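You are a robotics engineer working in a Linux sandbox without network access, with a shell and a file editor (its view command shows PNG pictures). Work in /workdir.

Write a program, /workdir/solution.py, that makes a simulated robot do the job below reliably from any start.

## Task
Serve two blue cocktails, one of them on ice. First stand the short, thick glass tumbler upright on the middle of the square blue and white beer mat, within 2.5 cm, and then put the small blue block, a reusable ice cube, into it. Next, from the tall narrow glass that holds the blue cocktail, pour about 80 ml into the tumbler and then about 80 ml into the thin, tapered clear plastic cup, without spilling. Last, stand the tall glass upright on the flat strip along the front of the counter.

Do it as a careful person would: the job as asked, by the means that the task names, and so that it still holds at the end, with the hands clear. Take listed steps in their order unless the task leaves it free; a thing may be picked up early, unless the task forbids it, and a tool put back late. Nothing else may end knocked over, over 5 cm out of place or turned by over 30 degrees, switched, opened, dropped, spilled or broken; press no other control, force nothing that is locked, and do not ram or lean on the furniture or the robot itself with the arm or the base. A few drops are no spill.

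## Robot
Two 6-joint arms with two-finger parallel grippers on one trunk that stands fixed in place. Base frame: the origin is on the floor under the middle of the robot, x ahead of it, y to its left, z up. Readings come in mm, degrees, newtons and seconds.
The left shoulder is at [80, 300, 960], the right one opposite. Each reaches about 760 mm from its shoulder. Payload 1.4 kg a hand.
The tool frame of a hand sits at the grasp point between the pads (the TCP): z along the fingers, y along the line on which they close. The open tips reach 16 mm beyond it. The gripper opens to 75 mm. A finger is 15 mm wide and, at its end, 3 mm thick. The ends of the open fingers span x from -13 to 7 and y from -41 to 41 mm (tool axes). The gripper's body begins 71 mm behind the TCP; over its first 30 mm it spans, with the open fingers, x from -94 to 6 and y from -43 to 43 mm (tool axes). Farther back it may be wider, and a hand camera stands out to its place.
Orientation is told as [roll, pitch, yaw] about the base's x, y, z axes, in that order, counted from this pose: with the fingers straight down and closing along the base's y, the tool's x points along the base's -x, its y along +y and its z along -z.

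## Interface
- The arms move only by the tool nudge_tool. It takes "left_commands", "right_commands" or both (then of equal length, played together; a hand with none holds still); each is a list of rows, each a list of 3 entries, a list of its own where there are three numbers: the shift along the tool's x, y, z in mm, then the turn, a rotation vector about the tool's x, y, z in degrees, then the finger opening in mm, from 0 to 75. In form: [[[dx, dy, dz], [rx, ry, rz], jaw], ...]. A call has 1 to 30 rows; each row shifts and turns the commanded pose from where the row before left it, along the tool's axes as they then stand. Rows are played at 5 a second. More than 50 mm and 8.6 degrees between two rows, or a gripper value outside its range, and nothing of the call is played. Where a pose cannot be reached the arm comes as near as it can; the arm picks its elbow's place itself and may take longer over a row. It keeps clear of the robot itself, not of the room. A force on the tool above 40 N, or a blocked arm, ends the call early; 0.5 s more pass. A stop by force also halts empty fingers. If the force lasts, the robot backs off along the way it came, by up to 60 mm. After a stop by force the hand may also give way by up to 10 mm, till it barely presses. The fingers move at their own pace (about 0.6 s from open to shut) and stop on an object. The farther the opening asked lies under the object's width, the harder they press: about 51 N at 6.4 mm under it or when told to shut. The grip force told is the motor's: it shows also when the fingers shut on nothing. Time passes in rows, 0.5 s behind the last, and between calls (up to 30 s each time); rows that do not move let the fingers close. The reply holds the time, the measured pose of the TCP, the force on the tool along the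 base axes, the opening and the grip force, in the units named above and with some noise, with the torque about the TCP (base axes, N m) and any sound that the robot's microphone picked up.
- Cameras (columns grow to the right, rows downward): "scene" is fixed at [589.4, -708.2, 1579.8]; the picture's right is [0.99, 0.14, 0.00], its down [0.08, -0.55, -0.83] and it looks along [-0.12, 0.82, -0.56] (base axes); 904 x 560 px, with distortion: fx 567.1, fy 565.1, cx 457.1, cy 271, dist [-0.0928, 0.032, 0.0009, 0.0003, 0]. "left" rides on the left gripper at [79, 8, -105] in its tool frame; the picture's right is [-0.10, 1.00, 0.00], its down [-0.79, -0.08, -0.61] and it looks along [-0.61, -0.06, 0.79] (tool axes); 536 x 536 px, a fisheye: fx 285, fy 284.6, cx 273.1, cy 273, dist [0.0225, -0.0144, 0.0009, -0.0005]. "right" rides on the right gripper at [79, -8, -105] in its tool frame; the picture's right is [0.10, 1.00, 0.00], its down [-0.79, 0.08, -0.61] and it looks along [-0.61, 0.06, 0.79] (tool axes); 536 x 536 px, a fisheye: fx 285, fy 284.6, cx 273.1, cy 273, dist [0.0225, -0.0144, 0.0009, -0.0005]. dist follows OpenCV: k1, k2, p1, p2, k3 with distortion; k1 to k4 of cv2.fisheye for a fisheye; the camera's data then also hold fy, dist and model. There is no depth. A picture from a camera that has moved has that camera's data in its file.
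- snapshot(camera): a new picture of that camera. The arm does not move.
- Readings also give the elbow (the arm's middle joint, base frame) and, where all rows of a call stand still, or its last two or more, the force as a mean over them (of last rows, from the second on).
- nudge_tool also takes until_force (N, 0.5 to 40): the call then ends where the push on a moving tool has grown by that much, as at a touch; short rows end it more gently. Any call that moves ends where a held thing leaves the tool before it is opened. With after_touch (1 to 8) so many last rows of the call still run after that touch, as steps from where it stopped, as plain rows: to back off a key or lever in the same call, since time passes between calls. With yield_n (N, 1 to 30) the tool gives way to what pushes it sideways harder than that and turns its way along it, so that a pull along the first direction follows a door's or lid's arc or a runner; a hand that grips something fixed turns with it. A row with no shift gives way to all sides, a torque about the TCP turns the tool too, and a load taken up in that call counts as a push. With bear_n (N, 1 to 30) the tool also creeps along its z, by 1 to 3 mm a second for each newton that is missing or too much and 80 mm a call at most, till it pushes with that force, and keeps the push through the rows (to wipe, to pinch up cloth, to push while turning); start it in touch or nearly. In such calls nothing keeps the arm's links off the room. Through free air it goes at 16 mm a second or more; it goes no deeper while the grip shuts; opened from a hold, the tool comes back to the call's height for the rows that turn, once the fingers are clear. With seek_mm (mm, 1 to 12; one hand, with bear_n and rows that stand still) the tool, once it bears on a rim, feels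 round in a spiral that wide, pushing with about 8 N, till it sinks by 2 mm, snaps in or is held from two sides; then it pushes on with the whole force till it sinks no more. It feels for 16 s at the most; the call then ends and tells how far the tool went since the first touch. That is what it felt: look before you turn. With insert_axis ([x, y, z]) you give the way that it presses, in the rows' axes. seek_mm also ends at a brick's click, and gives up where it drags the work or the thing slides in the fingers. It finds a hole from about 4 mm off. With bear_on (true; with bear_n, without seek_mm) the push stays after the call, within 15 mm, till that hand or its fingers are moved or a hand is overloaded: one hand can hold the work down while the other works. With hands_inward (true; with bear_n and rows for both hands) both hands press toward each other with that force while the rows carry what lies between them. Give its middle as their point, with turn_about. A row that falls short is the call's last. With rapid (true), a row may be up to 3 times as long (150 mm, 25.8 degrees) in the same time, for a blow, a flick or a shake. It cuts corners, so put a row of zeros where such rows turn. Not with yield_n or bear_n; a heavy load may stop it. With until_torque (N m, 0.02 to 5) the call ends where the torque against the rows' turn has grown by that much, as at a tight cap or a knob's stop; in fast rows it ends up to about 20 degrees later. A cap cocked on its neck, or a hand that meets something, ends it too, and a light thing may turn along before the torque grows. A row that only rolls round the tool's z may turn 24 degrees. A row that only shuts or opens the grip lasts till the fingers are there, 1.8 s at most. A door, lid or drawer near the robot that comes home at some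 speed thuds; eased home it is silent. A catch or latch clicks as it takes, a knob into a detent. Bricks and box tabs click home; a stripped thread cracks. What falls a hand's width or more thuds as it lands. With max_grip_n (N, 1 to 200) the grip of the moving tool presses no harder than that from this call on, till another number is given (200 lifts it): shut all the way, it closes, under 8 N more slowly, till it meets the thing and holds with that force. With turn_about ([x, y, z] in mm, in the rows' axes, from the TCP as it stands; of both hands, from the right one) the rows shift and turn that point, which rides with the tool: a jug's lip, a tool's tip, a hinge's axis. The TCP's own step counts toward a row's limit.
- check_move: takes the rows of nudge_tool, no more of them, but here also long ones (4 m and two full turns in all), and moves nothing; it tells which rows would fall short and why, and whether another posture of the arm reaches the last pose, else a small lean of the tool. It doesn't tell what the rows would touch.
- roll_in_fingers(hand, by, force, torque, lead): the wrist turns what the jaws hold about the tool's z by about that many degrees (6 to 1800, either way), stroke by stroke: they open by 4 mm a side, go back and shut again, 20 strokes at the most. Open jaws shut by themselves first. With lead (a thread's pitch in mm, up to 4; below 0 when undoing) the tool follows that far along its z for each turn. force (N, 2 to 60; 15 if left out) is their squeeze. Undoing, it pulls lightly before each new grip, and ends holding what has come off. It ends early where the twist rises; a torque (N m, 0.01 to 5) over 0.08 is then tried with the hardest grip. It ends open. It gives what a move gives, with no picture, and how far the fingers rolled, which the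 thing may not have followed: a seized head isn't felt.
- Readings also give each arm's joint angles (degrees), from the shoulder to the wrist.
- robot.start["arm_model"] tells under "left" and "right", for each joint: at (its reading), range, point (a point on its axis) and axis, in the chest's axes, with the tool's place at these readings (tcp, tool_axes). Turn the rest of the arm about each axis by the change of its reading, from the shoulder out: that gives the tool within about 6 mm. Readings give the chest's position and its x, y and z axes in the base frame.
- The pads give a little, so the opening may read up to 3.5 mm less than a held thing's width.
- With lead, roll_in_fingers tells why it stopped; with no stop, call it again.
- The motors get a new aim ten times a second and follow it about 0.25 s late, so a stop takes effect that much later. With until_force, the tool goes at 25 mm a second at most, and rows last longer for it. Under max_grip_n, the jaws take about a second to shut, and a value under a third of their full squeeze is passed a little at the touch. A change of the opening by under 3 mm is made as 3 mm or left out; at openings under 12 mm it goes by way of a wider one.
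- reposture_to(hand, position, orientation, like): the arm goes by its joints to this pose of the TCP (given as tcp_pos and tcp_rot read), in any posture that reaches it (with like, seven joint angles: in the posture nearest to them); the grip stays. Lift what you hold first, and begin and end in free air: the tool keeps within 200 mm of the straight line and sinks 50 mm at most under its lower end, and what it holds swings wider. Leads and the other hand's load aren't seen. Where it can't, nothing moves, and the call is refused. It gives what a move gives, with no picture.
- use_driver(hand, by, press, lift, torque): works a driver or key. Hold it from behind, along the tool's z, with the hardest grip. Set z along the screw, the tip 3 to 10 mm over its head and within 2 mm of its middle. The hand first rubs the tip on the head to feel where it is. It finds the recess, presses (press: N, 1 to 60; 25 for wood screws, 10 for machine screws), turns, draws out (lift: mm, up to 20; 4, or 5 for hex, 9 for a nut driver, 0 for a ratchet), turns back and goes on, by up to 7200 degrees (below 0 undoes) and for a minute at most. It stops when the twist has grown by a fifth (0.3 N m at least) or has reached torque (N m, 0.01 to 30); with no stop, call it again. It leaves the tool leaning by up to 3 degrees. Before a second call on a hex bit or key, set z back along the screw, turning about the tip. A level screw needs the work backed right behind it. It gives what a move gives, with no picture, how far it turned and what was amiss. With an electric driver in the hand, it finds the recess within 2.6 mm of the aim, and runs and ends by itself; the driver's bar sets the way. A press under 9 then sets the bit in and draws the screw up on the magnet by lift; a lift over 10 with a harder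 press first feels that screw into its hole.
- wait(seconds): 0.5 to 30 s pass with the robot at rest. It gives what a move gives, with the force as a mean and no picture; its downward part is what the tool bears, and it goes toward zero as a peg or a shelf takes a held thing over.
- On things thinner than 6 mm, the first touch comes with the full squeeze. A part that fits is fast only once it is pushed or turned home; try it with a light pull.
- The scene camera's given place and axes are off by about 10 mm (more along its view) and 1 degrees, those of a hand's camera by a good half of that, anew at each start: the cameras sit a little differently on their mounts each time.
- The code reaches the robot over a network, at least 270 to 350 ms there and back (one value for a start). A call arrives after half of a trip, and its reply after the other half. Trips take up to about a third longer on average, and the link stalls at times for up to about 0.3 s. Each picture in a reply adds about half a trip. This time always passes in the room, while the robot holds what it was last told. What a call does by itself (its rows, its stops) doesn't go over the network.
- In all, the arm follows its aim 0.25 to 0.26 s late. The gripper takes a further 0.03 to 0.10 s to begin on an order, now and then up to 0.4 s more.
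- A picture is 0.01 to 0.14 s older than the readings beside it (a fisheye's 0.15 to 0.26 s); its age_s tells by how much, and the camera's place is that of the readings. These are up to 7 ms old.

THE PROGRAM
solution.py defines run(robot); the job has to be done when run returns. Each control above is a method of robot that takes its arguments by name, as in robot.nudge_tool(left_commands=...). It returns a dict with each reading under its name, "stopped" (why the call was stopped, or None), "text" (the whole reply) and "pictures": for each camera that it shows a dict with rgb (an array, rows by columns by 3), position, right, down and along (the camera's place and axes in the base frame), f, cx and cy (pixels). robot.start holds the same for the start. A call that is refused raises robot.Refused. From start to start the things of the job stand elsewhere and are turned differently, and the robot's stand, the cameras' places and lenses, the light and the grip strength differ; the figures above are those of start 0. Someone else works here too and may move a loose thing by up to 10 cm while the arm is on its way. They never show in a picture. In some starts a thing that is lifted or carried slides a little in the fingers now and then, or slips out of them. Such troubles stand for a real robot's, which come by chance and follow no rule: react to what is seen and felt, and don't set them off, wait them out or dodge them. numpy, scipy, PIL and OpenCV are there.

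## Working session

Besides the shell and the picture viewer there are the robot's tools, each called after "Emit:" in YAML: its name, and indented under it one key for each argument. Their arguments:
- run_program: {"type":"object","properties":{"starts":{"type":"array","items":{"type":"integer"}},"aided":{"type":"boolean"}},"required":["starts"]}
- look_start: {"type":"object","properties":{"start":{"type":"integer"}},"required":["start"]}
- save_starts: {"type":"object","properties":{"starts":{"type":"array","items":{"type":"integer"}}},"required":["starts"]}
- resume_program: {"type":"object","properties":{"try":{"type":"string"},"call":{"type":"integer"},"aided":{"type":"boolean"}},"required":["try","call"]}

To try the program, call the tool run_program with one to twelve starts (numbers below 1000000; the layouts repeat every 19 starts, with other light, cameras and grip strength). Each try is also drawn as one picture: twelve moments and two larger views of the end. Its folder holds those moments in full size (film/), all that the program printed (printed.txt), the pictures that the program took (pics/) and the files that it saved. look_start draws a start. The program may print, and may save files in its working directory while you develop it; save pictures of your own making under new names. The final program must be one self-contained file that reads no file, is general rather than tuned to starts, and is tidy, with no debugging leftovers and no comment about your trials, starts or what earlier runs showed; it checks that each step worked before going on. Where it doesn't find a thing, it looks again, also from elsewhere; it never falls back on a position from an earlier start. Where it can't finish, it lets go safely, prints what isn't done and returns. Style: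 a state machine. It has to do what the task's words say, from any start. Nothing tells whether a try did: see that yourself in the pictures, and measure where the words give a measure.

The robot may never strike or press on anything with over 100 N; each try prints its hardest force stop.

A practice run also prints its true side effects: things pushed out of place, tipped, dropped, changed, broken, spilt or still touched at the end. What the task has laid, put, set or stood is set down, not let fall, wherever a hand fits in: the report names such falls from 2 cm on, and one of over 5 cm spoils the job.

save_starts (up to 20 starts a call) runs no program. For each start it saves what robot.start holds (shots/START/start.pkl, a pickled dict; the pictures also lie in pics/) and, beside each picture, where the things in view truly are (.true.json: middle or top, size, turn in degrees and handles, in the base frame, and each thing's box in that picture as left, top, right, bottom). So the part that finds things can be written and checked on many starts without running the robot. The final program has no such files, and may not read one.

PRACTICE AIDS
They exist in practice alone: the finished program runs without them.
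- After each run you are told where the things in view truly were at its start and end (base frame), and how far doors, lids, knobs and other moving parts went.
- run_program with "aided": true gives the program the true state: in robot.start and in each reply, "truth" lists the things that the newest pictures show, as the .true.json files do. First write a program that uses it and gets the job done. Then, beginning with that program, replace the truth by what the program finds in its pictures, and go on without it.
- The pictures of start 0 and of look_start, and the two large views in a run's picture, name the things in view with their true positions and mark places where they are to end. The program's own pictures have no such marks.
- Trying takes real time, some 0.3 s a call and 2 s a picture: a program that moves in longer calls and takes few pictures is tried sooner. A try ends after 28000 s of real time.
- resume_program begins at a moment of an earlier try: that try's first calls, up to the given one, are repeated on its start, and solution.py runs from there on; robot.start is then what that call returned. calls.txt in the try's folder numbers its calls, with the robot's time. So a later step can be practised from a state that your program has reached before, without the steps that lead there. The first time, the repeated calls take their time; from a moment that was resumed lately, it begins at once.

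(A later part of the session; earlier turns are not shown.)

View /tmp/a.png

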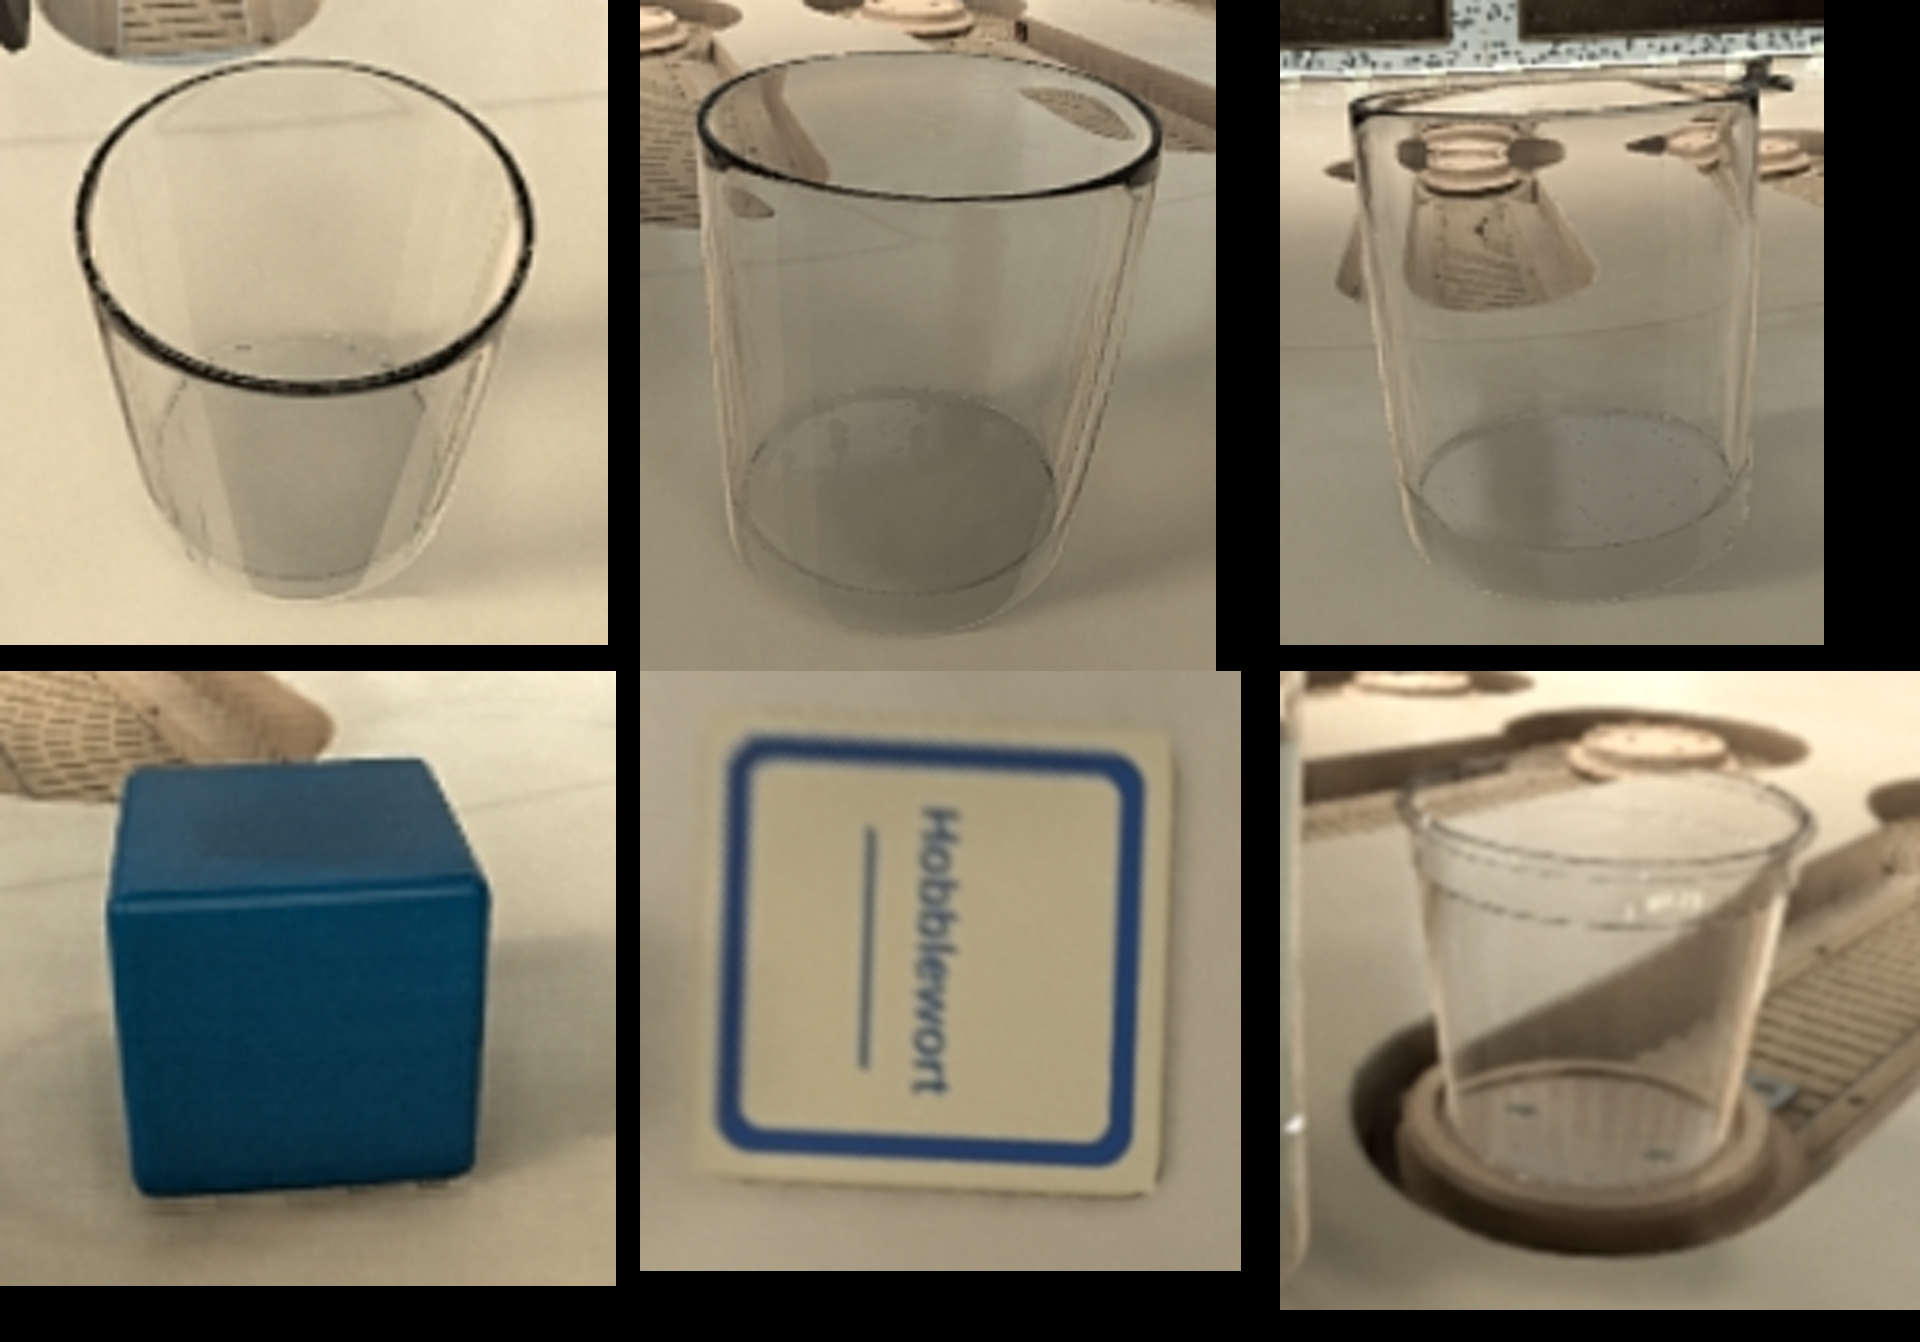

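```bash
cd /workdir; mkdir -p src; cat > src/a_head.py <<'E'
"""Serve two blue cocktails, one of them on ice. Lengths are in mm, angles in degrees."""
import itertools

import cv2
import numpy as np
from scipy.spatial.transform import Rotation

UP = np.array([0.0, 0.0, 1.0])
FINGERS_DOWN = np.diag([-1.0, 1.0, -1.0])
COUNTER = 900.0


def turn(vector):
    """Rotation matrix for a rotation vector in degrees."""
    return cv2.Rodrigues(np.radians(np.asarray(vector, float)))[0]


def turn_vector(matrix):
    return Rotation.from_matrix(matrix).as_rotvec(degrees=True)


def heading(azimuth):
    a = np.radians(azimuth)
    return np.stack([np.cos(a), np.sin(a), np.zeros_like(a)], -1)


def bearing(vector):
    return float(np.degrees(np.arctan2(vector[1], vector[0])))


def flat_distance(a, b):
    return float(np.hypot(a[0] - b[0], a[1] - b[1]))


def at_height(point, z):
    return np.array([point[0], point[1], z], float)


def attitude(azimuth, pitch):
    """Tool axes with the fingers `pitch` off straight down, pointing towards `azimuth`."""
    return turn([0, 0, azimuth]) @ turn([0, -pitch, 0]) @ FINGERS_DOWN


def unit(vectors):
    return vectors / (np.linalg.norm(vectors, axis=-1, keepdims=True) + 1e-12)
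E
cat > src/b_view.py <<'E'


# ---------------------------------------------------------------- pictures

def sample(image, pixels):
    """Bilinear values of a one-channel picture at an array of pixel positions."""
    grid = np.ascontiguousarray(pixels, np.float32).reshape(-1, pixels.shape[-2], 2)
    parts = [cv2.remap(image, grid[i:i + 30000], None, cv2.INTER_LINEAR, borderMode=cv2.BORDER_REPLICATE)
             for i in range(0, len(grid), 30000)]
    return np.concatenate(parts).reshape(pixels.shape[:-1])


class View:
    """One picture with its lens, its pose and the channels in which things are sought."""

    def __init__(self, picture):
        self.position = np.array(picture["position"], float)
        u, _, vt = np.linalg.svd(np.array([picture["right"], picture["down"], picture["along"]], float).T)
        self.axes = u @ vt
        self.focal = np.array([picture["f"], picture.get("fy", picture["f"])], float)
        self.middle = np.array([picture["cx"], picture["cy"]], float)
        self.dist = np.array(picture.get("dist", np.zeros(5)), float)
        self.fisheye = picture.get("model") == "fisheye"
        self.rgb = np.asarray(picture["rgb"])[..., :3].astype(np.float32)
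        self.size = np.array(self.rgb.shape[1::-1])
        smooth = cv2.GaussianBlur(self.rgb, (0, 0), 0.6)
        red, green, blue = cv2.split(smooth)
        self.channels = {
            "dark": -np.log(smooth.mean(2) + 12),
            "blue": (blue - red) / (blue + red + 25),
            "not red": -red / (cv2.dilate(cv2.blur(red, (5, 5)), np.ones((15, 15))) + 20),
        }
        self.usable = np.zeros(self.rgb.shape[:2], np.uint8)
        self.usable[3:-3, 3:-3] = 1
        if self.fisheye:
            lit = cv2.blur(self.rgb.max(2), (3, 3)) > 5
            rows, cols = np.indices(lit.shape)
            outer = np.hypot(cols - self.middle[0], rows - self.middle[1]) > 0.5 * self.size[0]
            self.usable[cv2.dilate((outer & ~lit).astype(np.uint8), np.ones((11, 11))) > 0] = 0

    def lens(self, points):
        """Pixels of points given in the camera's axes."""
        x, y, z = np.moveaxis(points, -1, 0)
        k = self.dist
        if self.fisheye:
            r = np.hypot(x, y) + 1e-9
            t = np.arctan2(r, z)
            s = t * t
            gain = t * (1 + s * (k[0] + s * (k[1] + s * (k[2] + s * k[3])))) / r
            a, b = x * gain, y * gain
        else:
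            z = np.maximum(z, 1.0)
            x, y = x / z, y / z
            s = np.minimum(x * x + y * y, 2.0)
            gain = 1 + s * (k[0] + s * (k[1] + s * k[4]))
            a = x * gain + 2 * k[2] * x * y + k[3] * (s + 2 * x * x)
            b = y * gain + k[2] * (s + 2 * y * y) + 2 * k[3] * x * y
        return np.stack([a, b], -1) * self.focal + self.middle

    def project(self, points):
        return self.lens((points - self.position) @ self.axes)

    def rays(self, pixels):
        """Unit directions, in the base frame, of the rays through pixels."""
        wanted = (np.asarray(pixels, float) - self.middle) / self.focal
        flat = wanted.copy()
        for _ in range(8):
            r = np.linalg.norm(flat, axis=-1, keepdims=True) + 1e-12
            if self.fisheye:
                ray = np.concatenate([flat / r * np.sin(r), np.cos(r)], -1)
            else:
                ray = np.concatenate([flat, np.ones_like(r)], -1)
            flat = flat + wanted - (self.lens(ray) - self.middle) / self.focal
        return unit(ray) @ self.axes.T

    def sees(self, pixels):
        index = np.clip(np.rint(pixels).astype(int), 0, self.size - 1)
        return self.usable[index[..., 1], index[..., 0]] > 0

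    def pixel_size(self, point):
        return float(np.linalg.norm(point - self.position) / self.focal[0])
E
cat > dev/util.py <<'E'
import sys,os,json,glob,pickle,time,types
import numpy as np, cv2
np.set_printoptions(precision=2,suppress=True,linewidth=220)
def build(upto='zz'):
    fs=[f for f in sorted(glob.glob('/workdir/src/*.py')) if os.path.basename(f)<=upto]
    return ''.join(open(f).read() for f in fs)
def module(upto='zz'):
    src=build(upto); open('/tmp/built.py','w').write(src)
    m=types.ModuleType('sol'); exec(compile(src,'/tmp/built.py','exec'),m.__dict__); return m
from cam import load,runpics,save,curves,circ,seg,rpy2R,R2rpy
def shot(s):
    d=pickle.load(open(f'/workdir/shots/{s}/start.pkl','rb'))
    T={t['name']:t for t in json.load(open(f'/workdir/shots/{s}/pics/000_scene.true.json'))['things']}
    return d,T
def shots(): return sorted(int(os.path.basename(p)) for p in glob.glob('/workdir/shots/*'))
def big(v,S=2): return cv2.resize(np.clip(v.rgb,0,255).astype(np.uint8),None,fx=S,fy=S,interpolation=cv2.INTER_CUBIC)
def dots(im,uv,S=2,col=(255,0,0),r=1):
    for p in np.reshape(uv,(-1,2)):
        if np.all(np.abs(p)<5000): cv2.circle(im,tuple(np.round(((p+.5)*S-.5)*16).astype(int)),int(r*16),col,-1,cv2.LINE_AA,4)
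    return im
def label(im,t):
    im=np.ascontiguousarray(im); cv2.putText(im,str(t),(3,13),0,0.45,(255,255,0),1,cv2.LINE_AA); return im
E
cat > /tmp/t.py <<'E'
import sys; sys.path.insert(0,'/workdir/dev')
from util import *
M=module()
ims=[]
for s in shots():
    d,T=shot(s); v=M.View(d['pictures']['scene'])
    c=np.array(T['plastic cup']['centre']); u=v.project(c).astype(int); w=int(85/v.pixel_size(c))
    im=cv2.copyMakeBorder(v.rgb.astype(np.uint8),100,100,100,100,0)[u[1]+100-w:u[1]+100+w,u[0]+100-w:u[0]+100+w]
    ims.append(label(cv2.resize(im,(380,379),interpolation=cv2.INTER_CUBIC),s))
save(ims,5)
E
python3 /tmp/t.py
```

```text
(no output)
```

View /tmp/a.png

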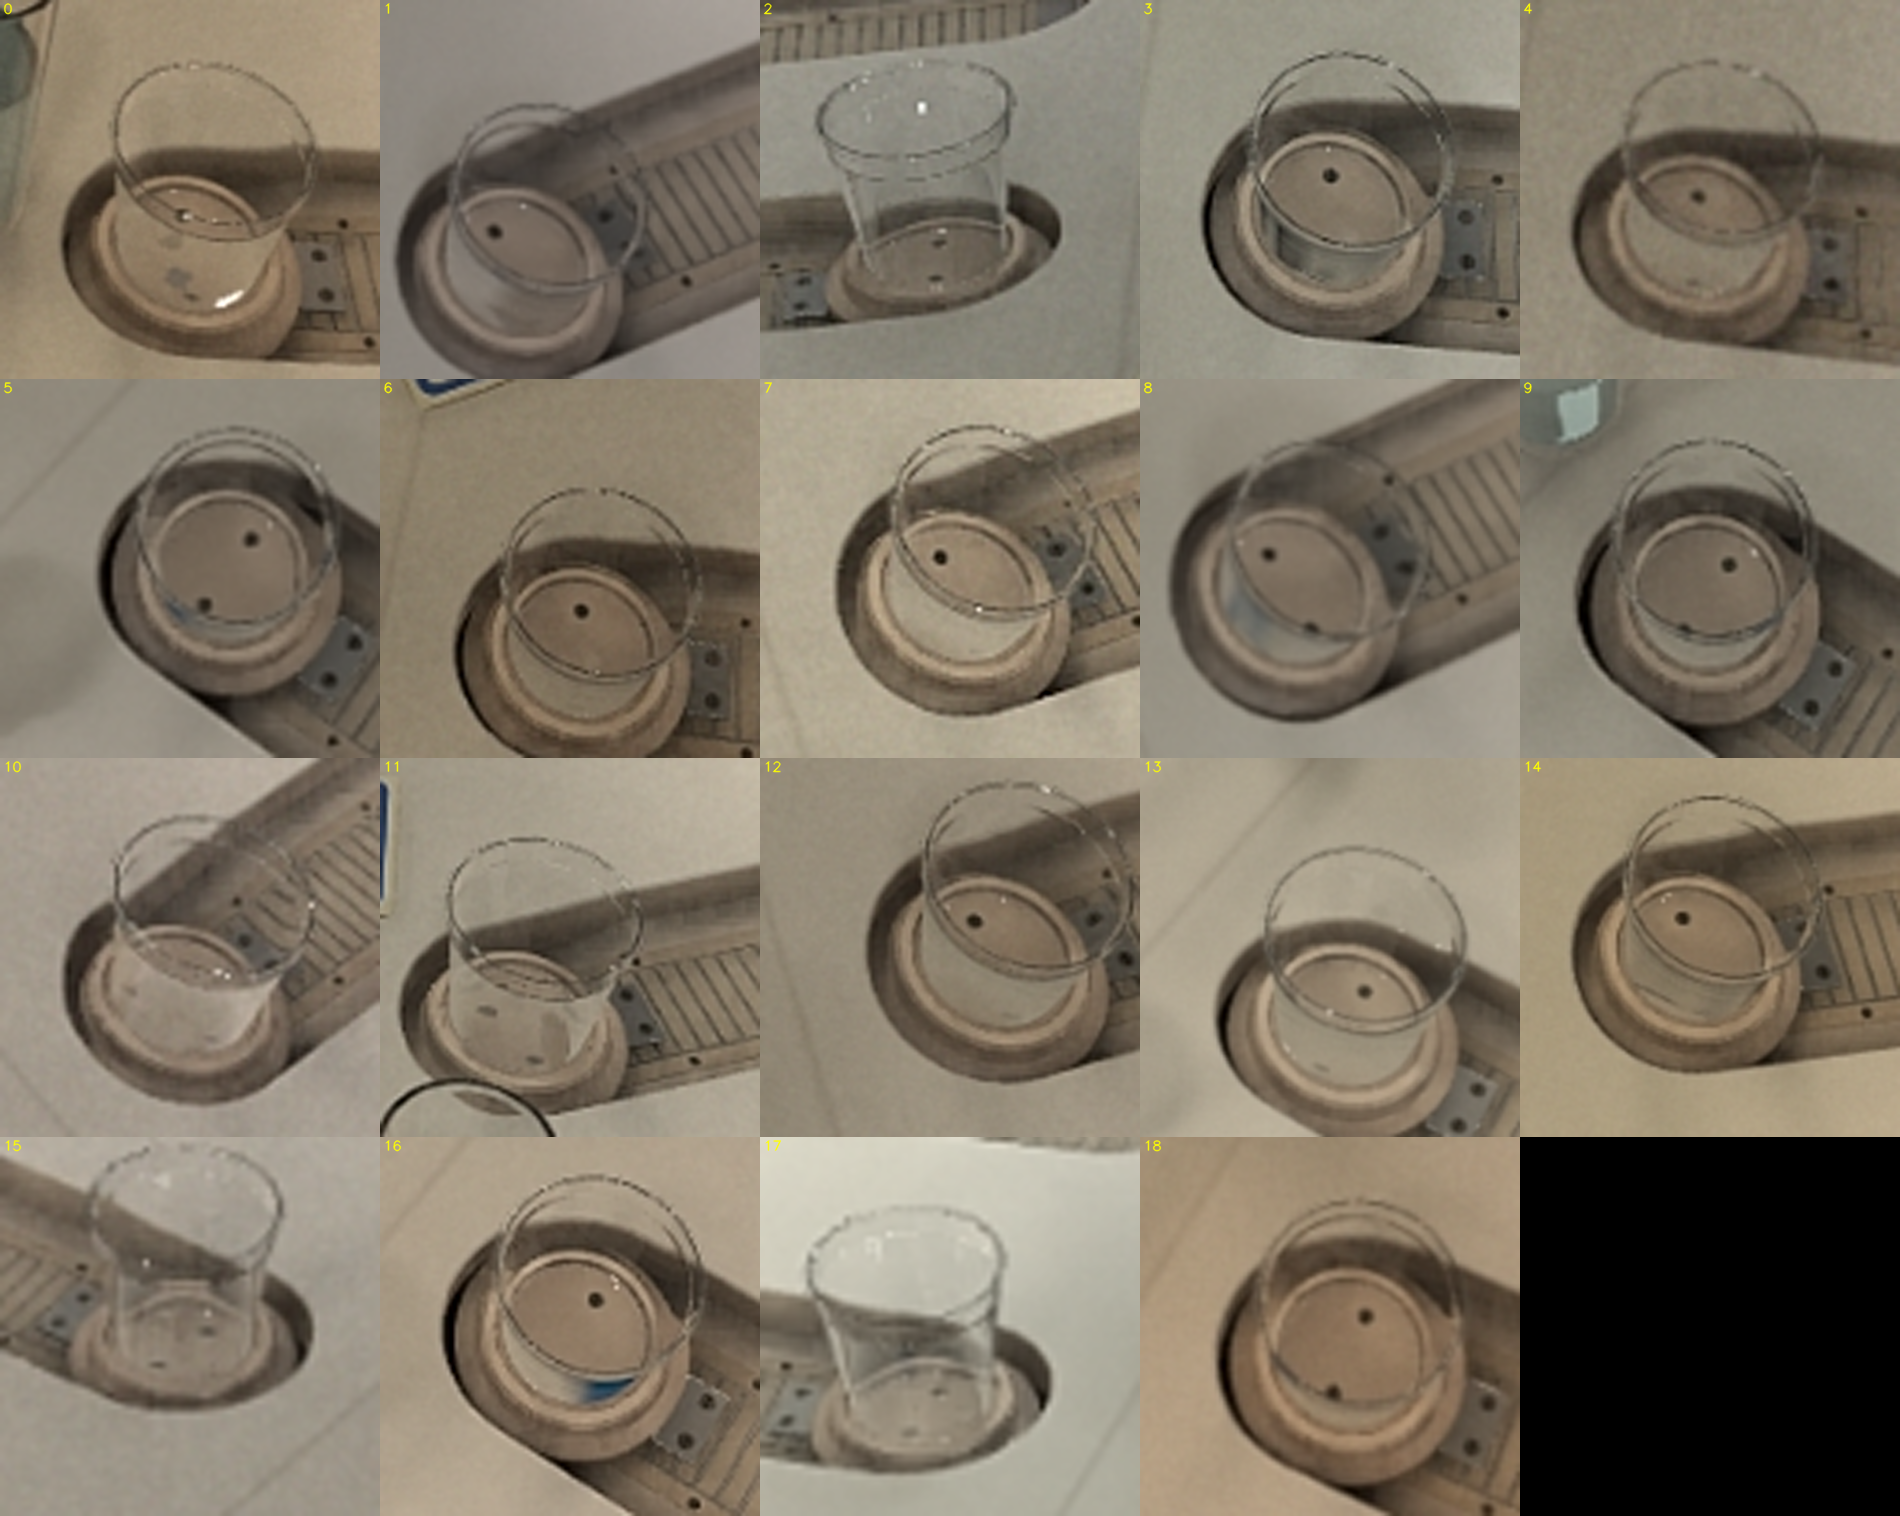

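```bash
cd /workdir; cat > src/c_shapes.py <<'E'


# ---------------------------------------------------------------- shapes and their outlines

class Shape:
    """A thing standing on the counter. Its place is (x, y, z of its foot, yaw)."""

    channel = "dark"
    line_width = 0.0      # width of the line that is traced; 0 for a step edge
    contrast = 0.1        # a response of this size counts as clearly seen
    radius = height = 0.0

    def outline(self, eye):
        """Points and tangents of the outline, in the thing's own axes, seen from `eye`."""
        raise NotImplementedError

    def drawn(self, view, place):
        """The outline in the base frame, with its pixels and their normals."""
        spin = turn([0, 0, place[3]])
        points, tangents = self.outline((view.position - place[:3]) @ spin)
        points, tangents = points @ spin.T + place[:3], tangents @ spin.T
        pixels = view.project(points)
        along = unit(view.project(points + 0.1 * tangents) - pixels)
        return points, pixels, np.stack([-along[:, 1], along[:, 0]], -1)


class Vessel(Shape):
    """A glass or cup, recognised by the dark ring of its rim."""

    def __init__(self, radius, height, ring, line_width, contrast, foot=0.0):
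        self.radius, self.height, self.ring, self.foot = radius, height, ring, foot
        self.line_width, self.contrast = line_width, contrast

    def outline(self, eye, count=72):
        angles = np.arange(count) * 360.0 / count
        return self.ring * heading(angles) + (self.height - 0.5) * UP, heading(angles + 90)


class Mat(Shape):
    """The beer mat, recognised by its printed blue frame."""

    channel, line_width, contrast = "blue", 5.0, 0.12
    radius, height, foot, frame = 66.0, 2.0, 0.0, 39.9

    def outline(self, eye):
        out = heading(np.repeat(np.arange(4) * 90.0, 12))
        along = np.cross(UP, out)
        return self.frame * out + np.tile(np.linspace(-31, 31, 12), 4)[:, None] * along + self.height * UP, along


class Cube(Shape):
    """The ice cube, recognised by its blue silhouette."""

    channel, contrast = "not red", 0.12
    radius, height, foot, half, rounding = 32.0, 45.0, 0.0, 22.5, 1.8

    def outline(self, eye):
        middle, core = self.half * UP, self.half - self.rounding
        points, tangents = [], []
        for i, j in itertools.combinations(range(3), 2):
            for a, b in itertools.product((-1, 1), repeat=2):
                first, second = a * np.eye(3)[i], b * np.eye(3)[j]
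                facing = [(eye - middle) @ n > self.half for n in (first, second)]
                if facing[0] == facing[1]:
                    continue
                along, edge = np.cross(first, second), middle + core * (first + second)
                out = unit(np.cross(along, edge - eye))
                if out @ (first + second) < 0:
                    along, out = -along, -out
                points.append(edge + self.rounding * out + np.linspace(-18, 18, 12)[:, None] * along)
                tangents.append(np.tile(-along, (12, 1)))
        return np.concatenate(points), np.concatenate(tangents)


TUMBLER = Vessel(radius=40.0, height=92.0, ring=38.6, line_width=2.8, contrast=0.15)
GLASS = Vessel(radius=32.0, height=150.0, ring=31.0, line_width=2.0, contrast=0.15)
CUP = Vessel(radius=41.0, height=75.0, ring=41.0, line_width=1.2, contrast=0.04, foot=-5.0)
MAT, CUBE = Mat(), Cube()
SHAPES = {"tumbler": TUMBLER, "glass": GLASS, "cup": CUP, "mat": MAT, "cube": CUBE}


def line_reach(view, shape, place):
    """Pixels from the middle of a shape's line to its clear background."""
    return 0.5 * shape.line_width / view.pixel_size(place[:3] + shape.height * UP) + 1.6


def trace(view, channel, pixels, normals, reach, flank, contrast):
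    """For each outline point: the offset along its normal to the best line or edge, and its strength."""
    side = max(2, int(round(2 * flank)))
    steps = np.arange(-int(2 * reach) - side - 1, int(2 * reach) + side + 2) / 2
    along = np.stack([normals[:, 1], -normals[:, 0]], -1)
    path = pixels[:, None] + steps[None, :, None] * normals[:, None]
    profile = sum(sample(view.channels[channel], path + k * along[:, None]) for k in (-1, 0, 1)) / 3
    before, here, after = profile[:, :-2 * side], profile[:, side:-side], profile[:, 2 * side:]
    steps = steps[side:-side]
    if flank:
        response, strength = here - (before + after) / 2, here - np.maximum(before, after)
    else:
        response = strength = before - after
    merit = (response + strength) * (1 - 0.3 * (steps / (reach + 1)) ** 2)
    best = 1 + np.argmax(merit[:, 1:-1], 1)
    rows = np.arange(len(best))
    low, top, high = (response[rows, best + k] for k in (-1, 0, 1))
    fine = np.clip((high - low) / (2 * np.maximum(2 * top - low - high, 1e-6)), -1, 1)
    return steps[best] + fine / 2, np.clip(strength[rows, best] / contrast, 0, 1) * view.sees(pixels)


def solve(residuals, start, weights, spread, centre, scale):
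    """Robust least squares; each unknown is also drawn to `centre` with the given spread."""
    x = np.array(start, float)
    for _ in range(4):
        r = residuals(x)
        slope = np.stack([(residuals(x + 0.01 * e) - r) / 0.01 for e in np.eye(len(x))], 1)
        w = weights / (1 + (r / scale) ** 2) ** 2 / scale ** 2
        x -= np.linalg.solve(slope.T @ (slope * w[:, None]) + np.diag(spread ** -2.0),
                             slope.T @ (w * r) + (x - centre) * spread ** -2.0)
    return x


def fit(view, shape, place, reaches, tilt=0.01, lift=0.01):
    """Fits a shape's outline to a picture.

    The thing may also seem tilted and raised by about `tilt` and `lift`, as it does from a camera whose pose is off.
    Returns its place, the seeming tilt as a rotation vector, and the share of the outline that was found.
    """
    x = np.r_[place, 0.0, 0.0]
    centre, spread = x.copy(), np.array([50, 50, lift, 30, tilt, tilt], float)
    hub = shape.height * UP

    def posed(local, x):
        return (local - hub) @ (turn([x[4], x[5], 0]) @ turn([0, 0, x[3]])).T + hub + x[:3]

    for reach in reaches:
        frame = turn([x[4], x[5], 0]) @ turn([0, 0, x[3]])
        local, tangents = shape.outline((view.position - x[:3] - hub) @ frame + hub)
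        pixels = view.project(posed(local, x))
        along = unit(view.project(posed(local + 0.1 * tangents, x)) - pixels)
        normals = np.stack([-along[:, 1], along[:, 0]], -1)
        flank = line_reach(view, shape, x) if shape.line_width else 0
        offsets, weights = trace(view, shape.channel, pixels, normals, reach, flank, shape.contrast)
        targets = pixels + offsets[:, None] * normals

        def residuals(x):
            return np.sum((view.project(posed(local, x)) - targets) * normals, 1)

        x = solve(residuals, x, weights, spread, centre, 0.5 + 0.3 * reach)
    return x[:4], np.array([x[4], x[5], 0.0]), float(np.mean(weights * (np.abs(residuals(x)) < 1.0)))


def line_maps(view, shape, flank, slack, window):
    """How clearly a line runs through each pixel of a window, for twelve directions."""
    (left, top), (right, bottom) = window
    image = view.channels[shape.channel][top:bottom, left:right]
    maps = []

    def shifted(picture, by):
        return cv2.warpAffine(picture, np.float32([[1, 0, by[0]], [0, 1, by[1]]]), picture.shape[::-1],
                              borderMode=cv2.BORDER_REPLICATE)

    for normal in heading(np.arange(12) * 15.0)[:, :2]:
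        along = 1.3 * np.array([normal[1], -normal[0]])
        smooth = (image + shifted(image, along) + shifted(image, -along)) / 3
        ridge = smooth - np.maximum(shifted(smooth, flank * normal), shifted(smooth, -flank * normal))
        ridge = np.clip(ridge / shape.contrast, 0, 1)
        maps.append(np.max([shifted(ridge, k * normal) for k in np.linspace(-slack, slack, 2 * int(slack) + 3)], 0))
    return np.stack(maps) * view.usable[top:bottom, left:right]


def search(view, shape, places, slack, count):
    """The `count` most promising and mutually distinct of many places for a shape that is drawn in lines."""
    places = places[view.sees(view.project(places[:, :3] + shape.height * UP))]
    if not len(places):
        return []
    local, tangents = (part[::2] for part in shape.outline(None))
    forward, left = heading(places[:, 3])[:, None], heading(places[:, 3] + 90)[:, None]
    points = places[:, None, :3] + local[:, :1] * forward + local[:, 1:2] * left + local[:, 2:] * UP
    pixels = view.project(points.astype(np.float32))
    along = np.roll(pixels, -1, 1) - np.roll(pixels, 1, 1)
    direction = np.rint(np.degrees(np.arctan2(along[..., 0], -along[..., 1])) / 15).astype(int) % 12
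    index = np.clip(np.rint(pixels).astype(int), 0, view.size - 1)
    window = np.maximum(index.min((0, 1)) - 8, 0), np.minimum(index.max((0, 1)) + 8, view.size)
    maps = line_maps(view, shape, line_reach(view, shape, np.median(places, 0)), slack, window)
    index -= window[0]
    scores = maps[direction, index[..., 1], index[..., 0]].mean(1)
    best = []
    for _ in range(count):
        best.append(places[np.argmax(scores)])
        scores[np.linalg.norm(places[:, :3] - best[-1][:3], axis=1) < 9] = -1
    return best


def grid(xs, ys, zs, yaws=(0.0,)):
    return np.stack(np.meshgrid(xs, ys, zs, yaws, indexing="ij"), -1).reshape(-1, 4).astype(float)
E
cat > /tmp/t.py <<'E'
import sys; sys.path.insert(0,'/workdir/dev')
from util import *
M=module()
for s in shots():
    d,T=shot(s); v=M.View(d['pictures']['scene'])
    line=f'{s:3d} '
    for n,tn in (('tumbler','tumbler'),('glass','tall glass'),('cup','plastic cup')):
        sh=M.SHAPES[n]; t0=time.time()
        c=M.search(v,sh,M.grid(np.arange(330,830,4),np.arange(-620,500,4),[900+sh.foot]),1.0,6)
        r=sorted([M.fit(v,sh,p,(2,1.5,1),lift=15) for p in c],key=lambda r:-r[2])
        tr=np.array(T[tn]['centre'][:2])
        good=[x for x in r if np.linalg.norm(x[0][:2]-tr)<45]; bad=[x for x in r if np.linalg.norm(x[0][:2]-tr)>=45]
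        line+=f"| {n} "+(f"{(good[0][0][:3]-[*tr,900+sh.foot]).round(0)} {good[0][2]:.2f}" if good else 'MISS')+(f" bad {bad[0][2]:.2f}" if bad else '')+f" {time.time()-t0:.1f}s "
    print(line)
E
python3 /tmp/t.py
```

```text
  0 | tumbler [11.  2. -1.] 0.72 bad 0.55 0.3s | glass [ 5.  0. -1.] 1.00 bad 0.47 0.2s | cup MISS bad 0.94 0.2s 
  1 | tumbler [-19. -19.  -1.] 1.00 bad 0.37 0.3s | glass [-17.  -7.  -1.] 1.00 bad 0.38 0.3s | cup MISS bad 1.00 0.2s 
  2 | tumbler [ 10. -10.   1.] 0.95 bad 0.63 0.2s | glass [ 14. -16.   0.] 0.84 bad 0.68 0.2s | cup [ 14. -13.  -1.] 0.86 bad 0.96 0.2s 
  3 | tumbler [ 3. 17. -1.] 0.89 bad 0.53 0.3s | glass [-2.  6. -0.] 0.50 bad 0.37 0.3s | cup [3. 5. 1.] 0.72 bad 1.00 0.3s 
  4 | tumbler [-5. -2. -1.] 0.97 bad 0.43 0.3s | glass [-0.  0. -1.] 0.94 bad 0.43 0.3s | cup [ -8. -40.  -1.] 0.64 bad 1.00 0.3s 
  5 | tumbler [ 2. 23.  1.] 1.00 bad 0.53 0.3s | glass [ 5. 17. -2.] 0.95 bad 0.46 0.3s | cup [10. -6.  1.] 0.43 bad 1.00 0.3s 
  6 | tumbler [ 11. -39.  -0.] 0.95 bad 0.55 0.2s | glass [ 15. -20.  -1.] 1.00 bad 0.49 0.2s | cup MISS bad 0.96 0.2s 
  7 | tumbler [ 9. 12. -1.] 0.99 bad 0.52 0.2s | glass [8. 4. 1.] 1.00 bad 0.46 0.2s | cup [-16. -23.  -1.] 0.57 bad 1.00 0.2s 
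  8 | tumbler [-2.  2.  1.] 0.99 bad 0.54 0.2s | glass [-4.  3. -1.] 0.99 bad 0.38 0.2s | cup [-36.  -6.  -1.] 0.45 bad 1.00 0.3s 
  9 | tumbler [-2. -0.  1.] 0.99 bad 0.56 0.3s | glass [-2.  1. -1.] 1.00 bad 0.46 0.3s | cup MISS bad 1.00 0.3s 
 10 | tumbler [ -4. -12.  -0.] 0.76 bad 0.52 0.3s | glass [ 1. -7. -1.] 0.94 bad 0.57 0.3s | cup MISS bad 0.80 0.3s 
 11 | tumbler [-18. -14.  -1.] 0.95 bad 0.51 0.2s | glass [-15.  -1.  -1.] 1.00 bad 0.67 0.3s | cup [-21.  -5.  -1.] 0.65 bad 1.00 0.3s 
 12 | tumbler [23.  8.  7.] 0.97 bad 0.44 0.2s | glass [19.  6.  3.] 0.00 bad 0.45 0.2s | cup [28. 10.  0.] 0.69 bad 1.00 0.2s 
 13 | tumbler [16. -6.  1.] 1.00 bad 0.58 0.3s | glass [13. -4. -2.] 1.00 bad 0.48 0.3s | cup [14. -5. -1.] 0.73 bad 1.00 0.3s 
 14 | tumbler [ 0. 10. -3.] 1.00 bad 0.48 0.2s | glass [ 5.  9. -1.] 0.93 bad 0.47 0.2s | cup [-0. 13. -1.] 0.67 bad 1.00 0.2s 
 15 | tumbler [ 20. -12.  -1.] 0.98 bad 0.50 0.3s | glass [ 20. -17.  -1.] 1.00 bad 0.42 0.3s | cup [ 27. -26.   3.] 0.67 bad 1.00 0.3s 
 16 | tumbler [-10.  15.   9.] 0.00 bad 0.50 0.3s | glass [-3.  6.  2.] 0.92 bad 0.45 0.3s | cup [-3. 12.  3.] 0.74 bad 1.00 0.4s 
 17 | tumbler [ 9. 12.  8.] 1.00 bad 0.51 0.3s | glass [14.  5.  0.] 0.92 bad 0.41 0.3s | cup [17.  4. -0.] 0.72 bad 1.00 0.3s 
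 18 | tumbler [ 3. 10.  3.] 0.93 bad 0.56 0.3s | glass [4. 6. 1.] 0.99 bad 0.46 0.3s | cup [6. 5. 1.] 0.61 bad 1.00 0.3s 
```

Emit:
save_starts:
  starts: [19,20,21,22,23,24,25,26,27,28,29,30,31,32,33,34,35,36,37,38]

```text
shots/19: start.pkl, pics/000_scene.true.json, pics/000_right.true.json, pics/000_left.true.json
shots/20: start.pkl, pics/000_scene.true.json, pics/000_right.true.json, pics/000_left.true.json
shots/21: start.pkl, pics/000_scene.true.json, pics/000_right.true.json, pics/000_left.true.json
shots/22: start.pkl, pics/000_scene.true.json, pics/000_right.true.json, pics/000_left.true.json
shots/23: start.pkl, pics/000_scene.true.json, pics/000_right.true.json, pics/000_left.true.json
shots/24: start.pkl, pics/000_scene.true.json, pics/000_right.true.json, pics/000_left.true.json
shots/25: start.pkl, pics/000_scene.true.json, pics/000_right.true.json, pics/000_left.true.json
shots/26: start.pkl, pics/000_scene.true.json, pics/000_right.true.json, pics/000_left.true.json
shots/27: start.pkl, pics/000_scene.true.json, pics/000_right.true.json, pics/000_left.true.json
shots/28: start.pkl, pics/000_scene.true.json, pics/000_right.true.json, pics/000_left.true.json
shots/29: start.pkl, pics/000_scene.true.json, pics/000_right.true.json, pics/000_left.true.json
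shots/30: start.pkl, pics/000_scene.true.json, pics/000_right.true.json, pics/000_left.true.json
shots/31: start.pkl, pics/000_scene.true.json, pics/000_right.true.json, pics/000_left.true.json
shots/32: start.pkl, pics/000_scene.true.json, pics/000_right.true.json, pics/000_left.true.json
shots/33: start.pkl, pics/000_scene.true.json, pics/000_right.true.json, pics/000_left.true.json
shots/34: start.pkl, pics/000_scene.true.json, pics/000_right.true.json, pics/000_left.true.json
shots/35: start.pkl, pics/000_scene.true.json, pics/000_right.true.json, pics/000_left.true.json
shots/36: start.pkl, pics/000_scene.true.json, pics/000_right.true.json, pics/000_left.true.json
shots/37: start.pkl, pics/000_scene.true.json, pics/000_right.true.json, pics/000_left.true.json
shots/38: start.pkl, pics/000_scene.true.json, pics/000_right.true.json, pics/000_left.true.json
```

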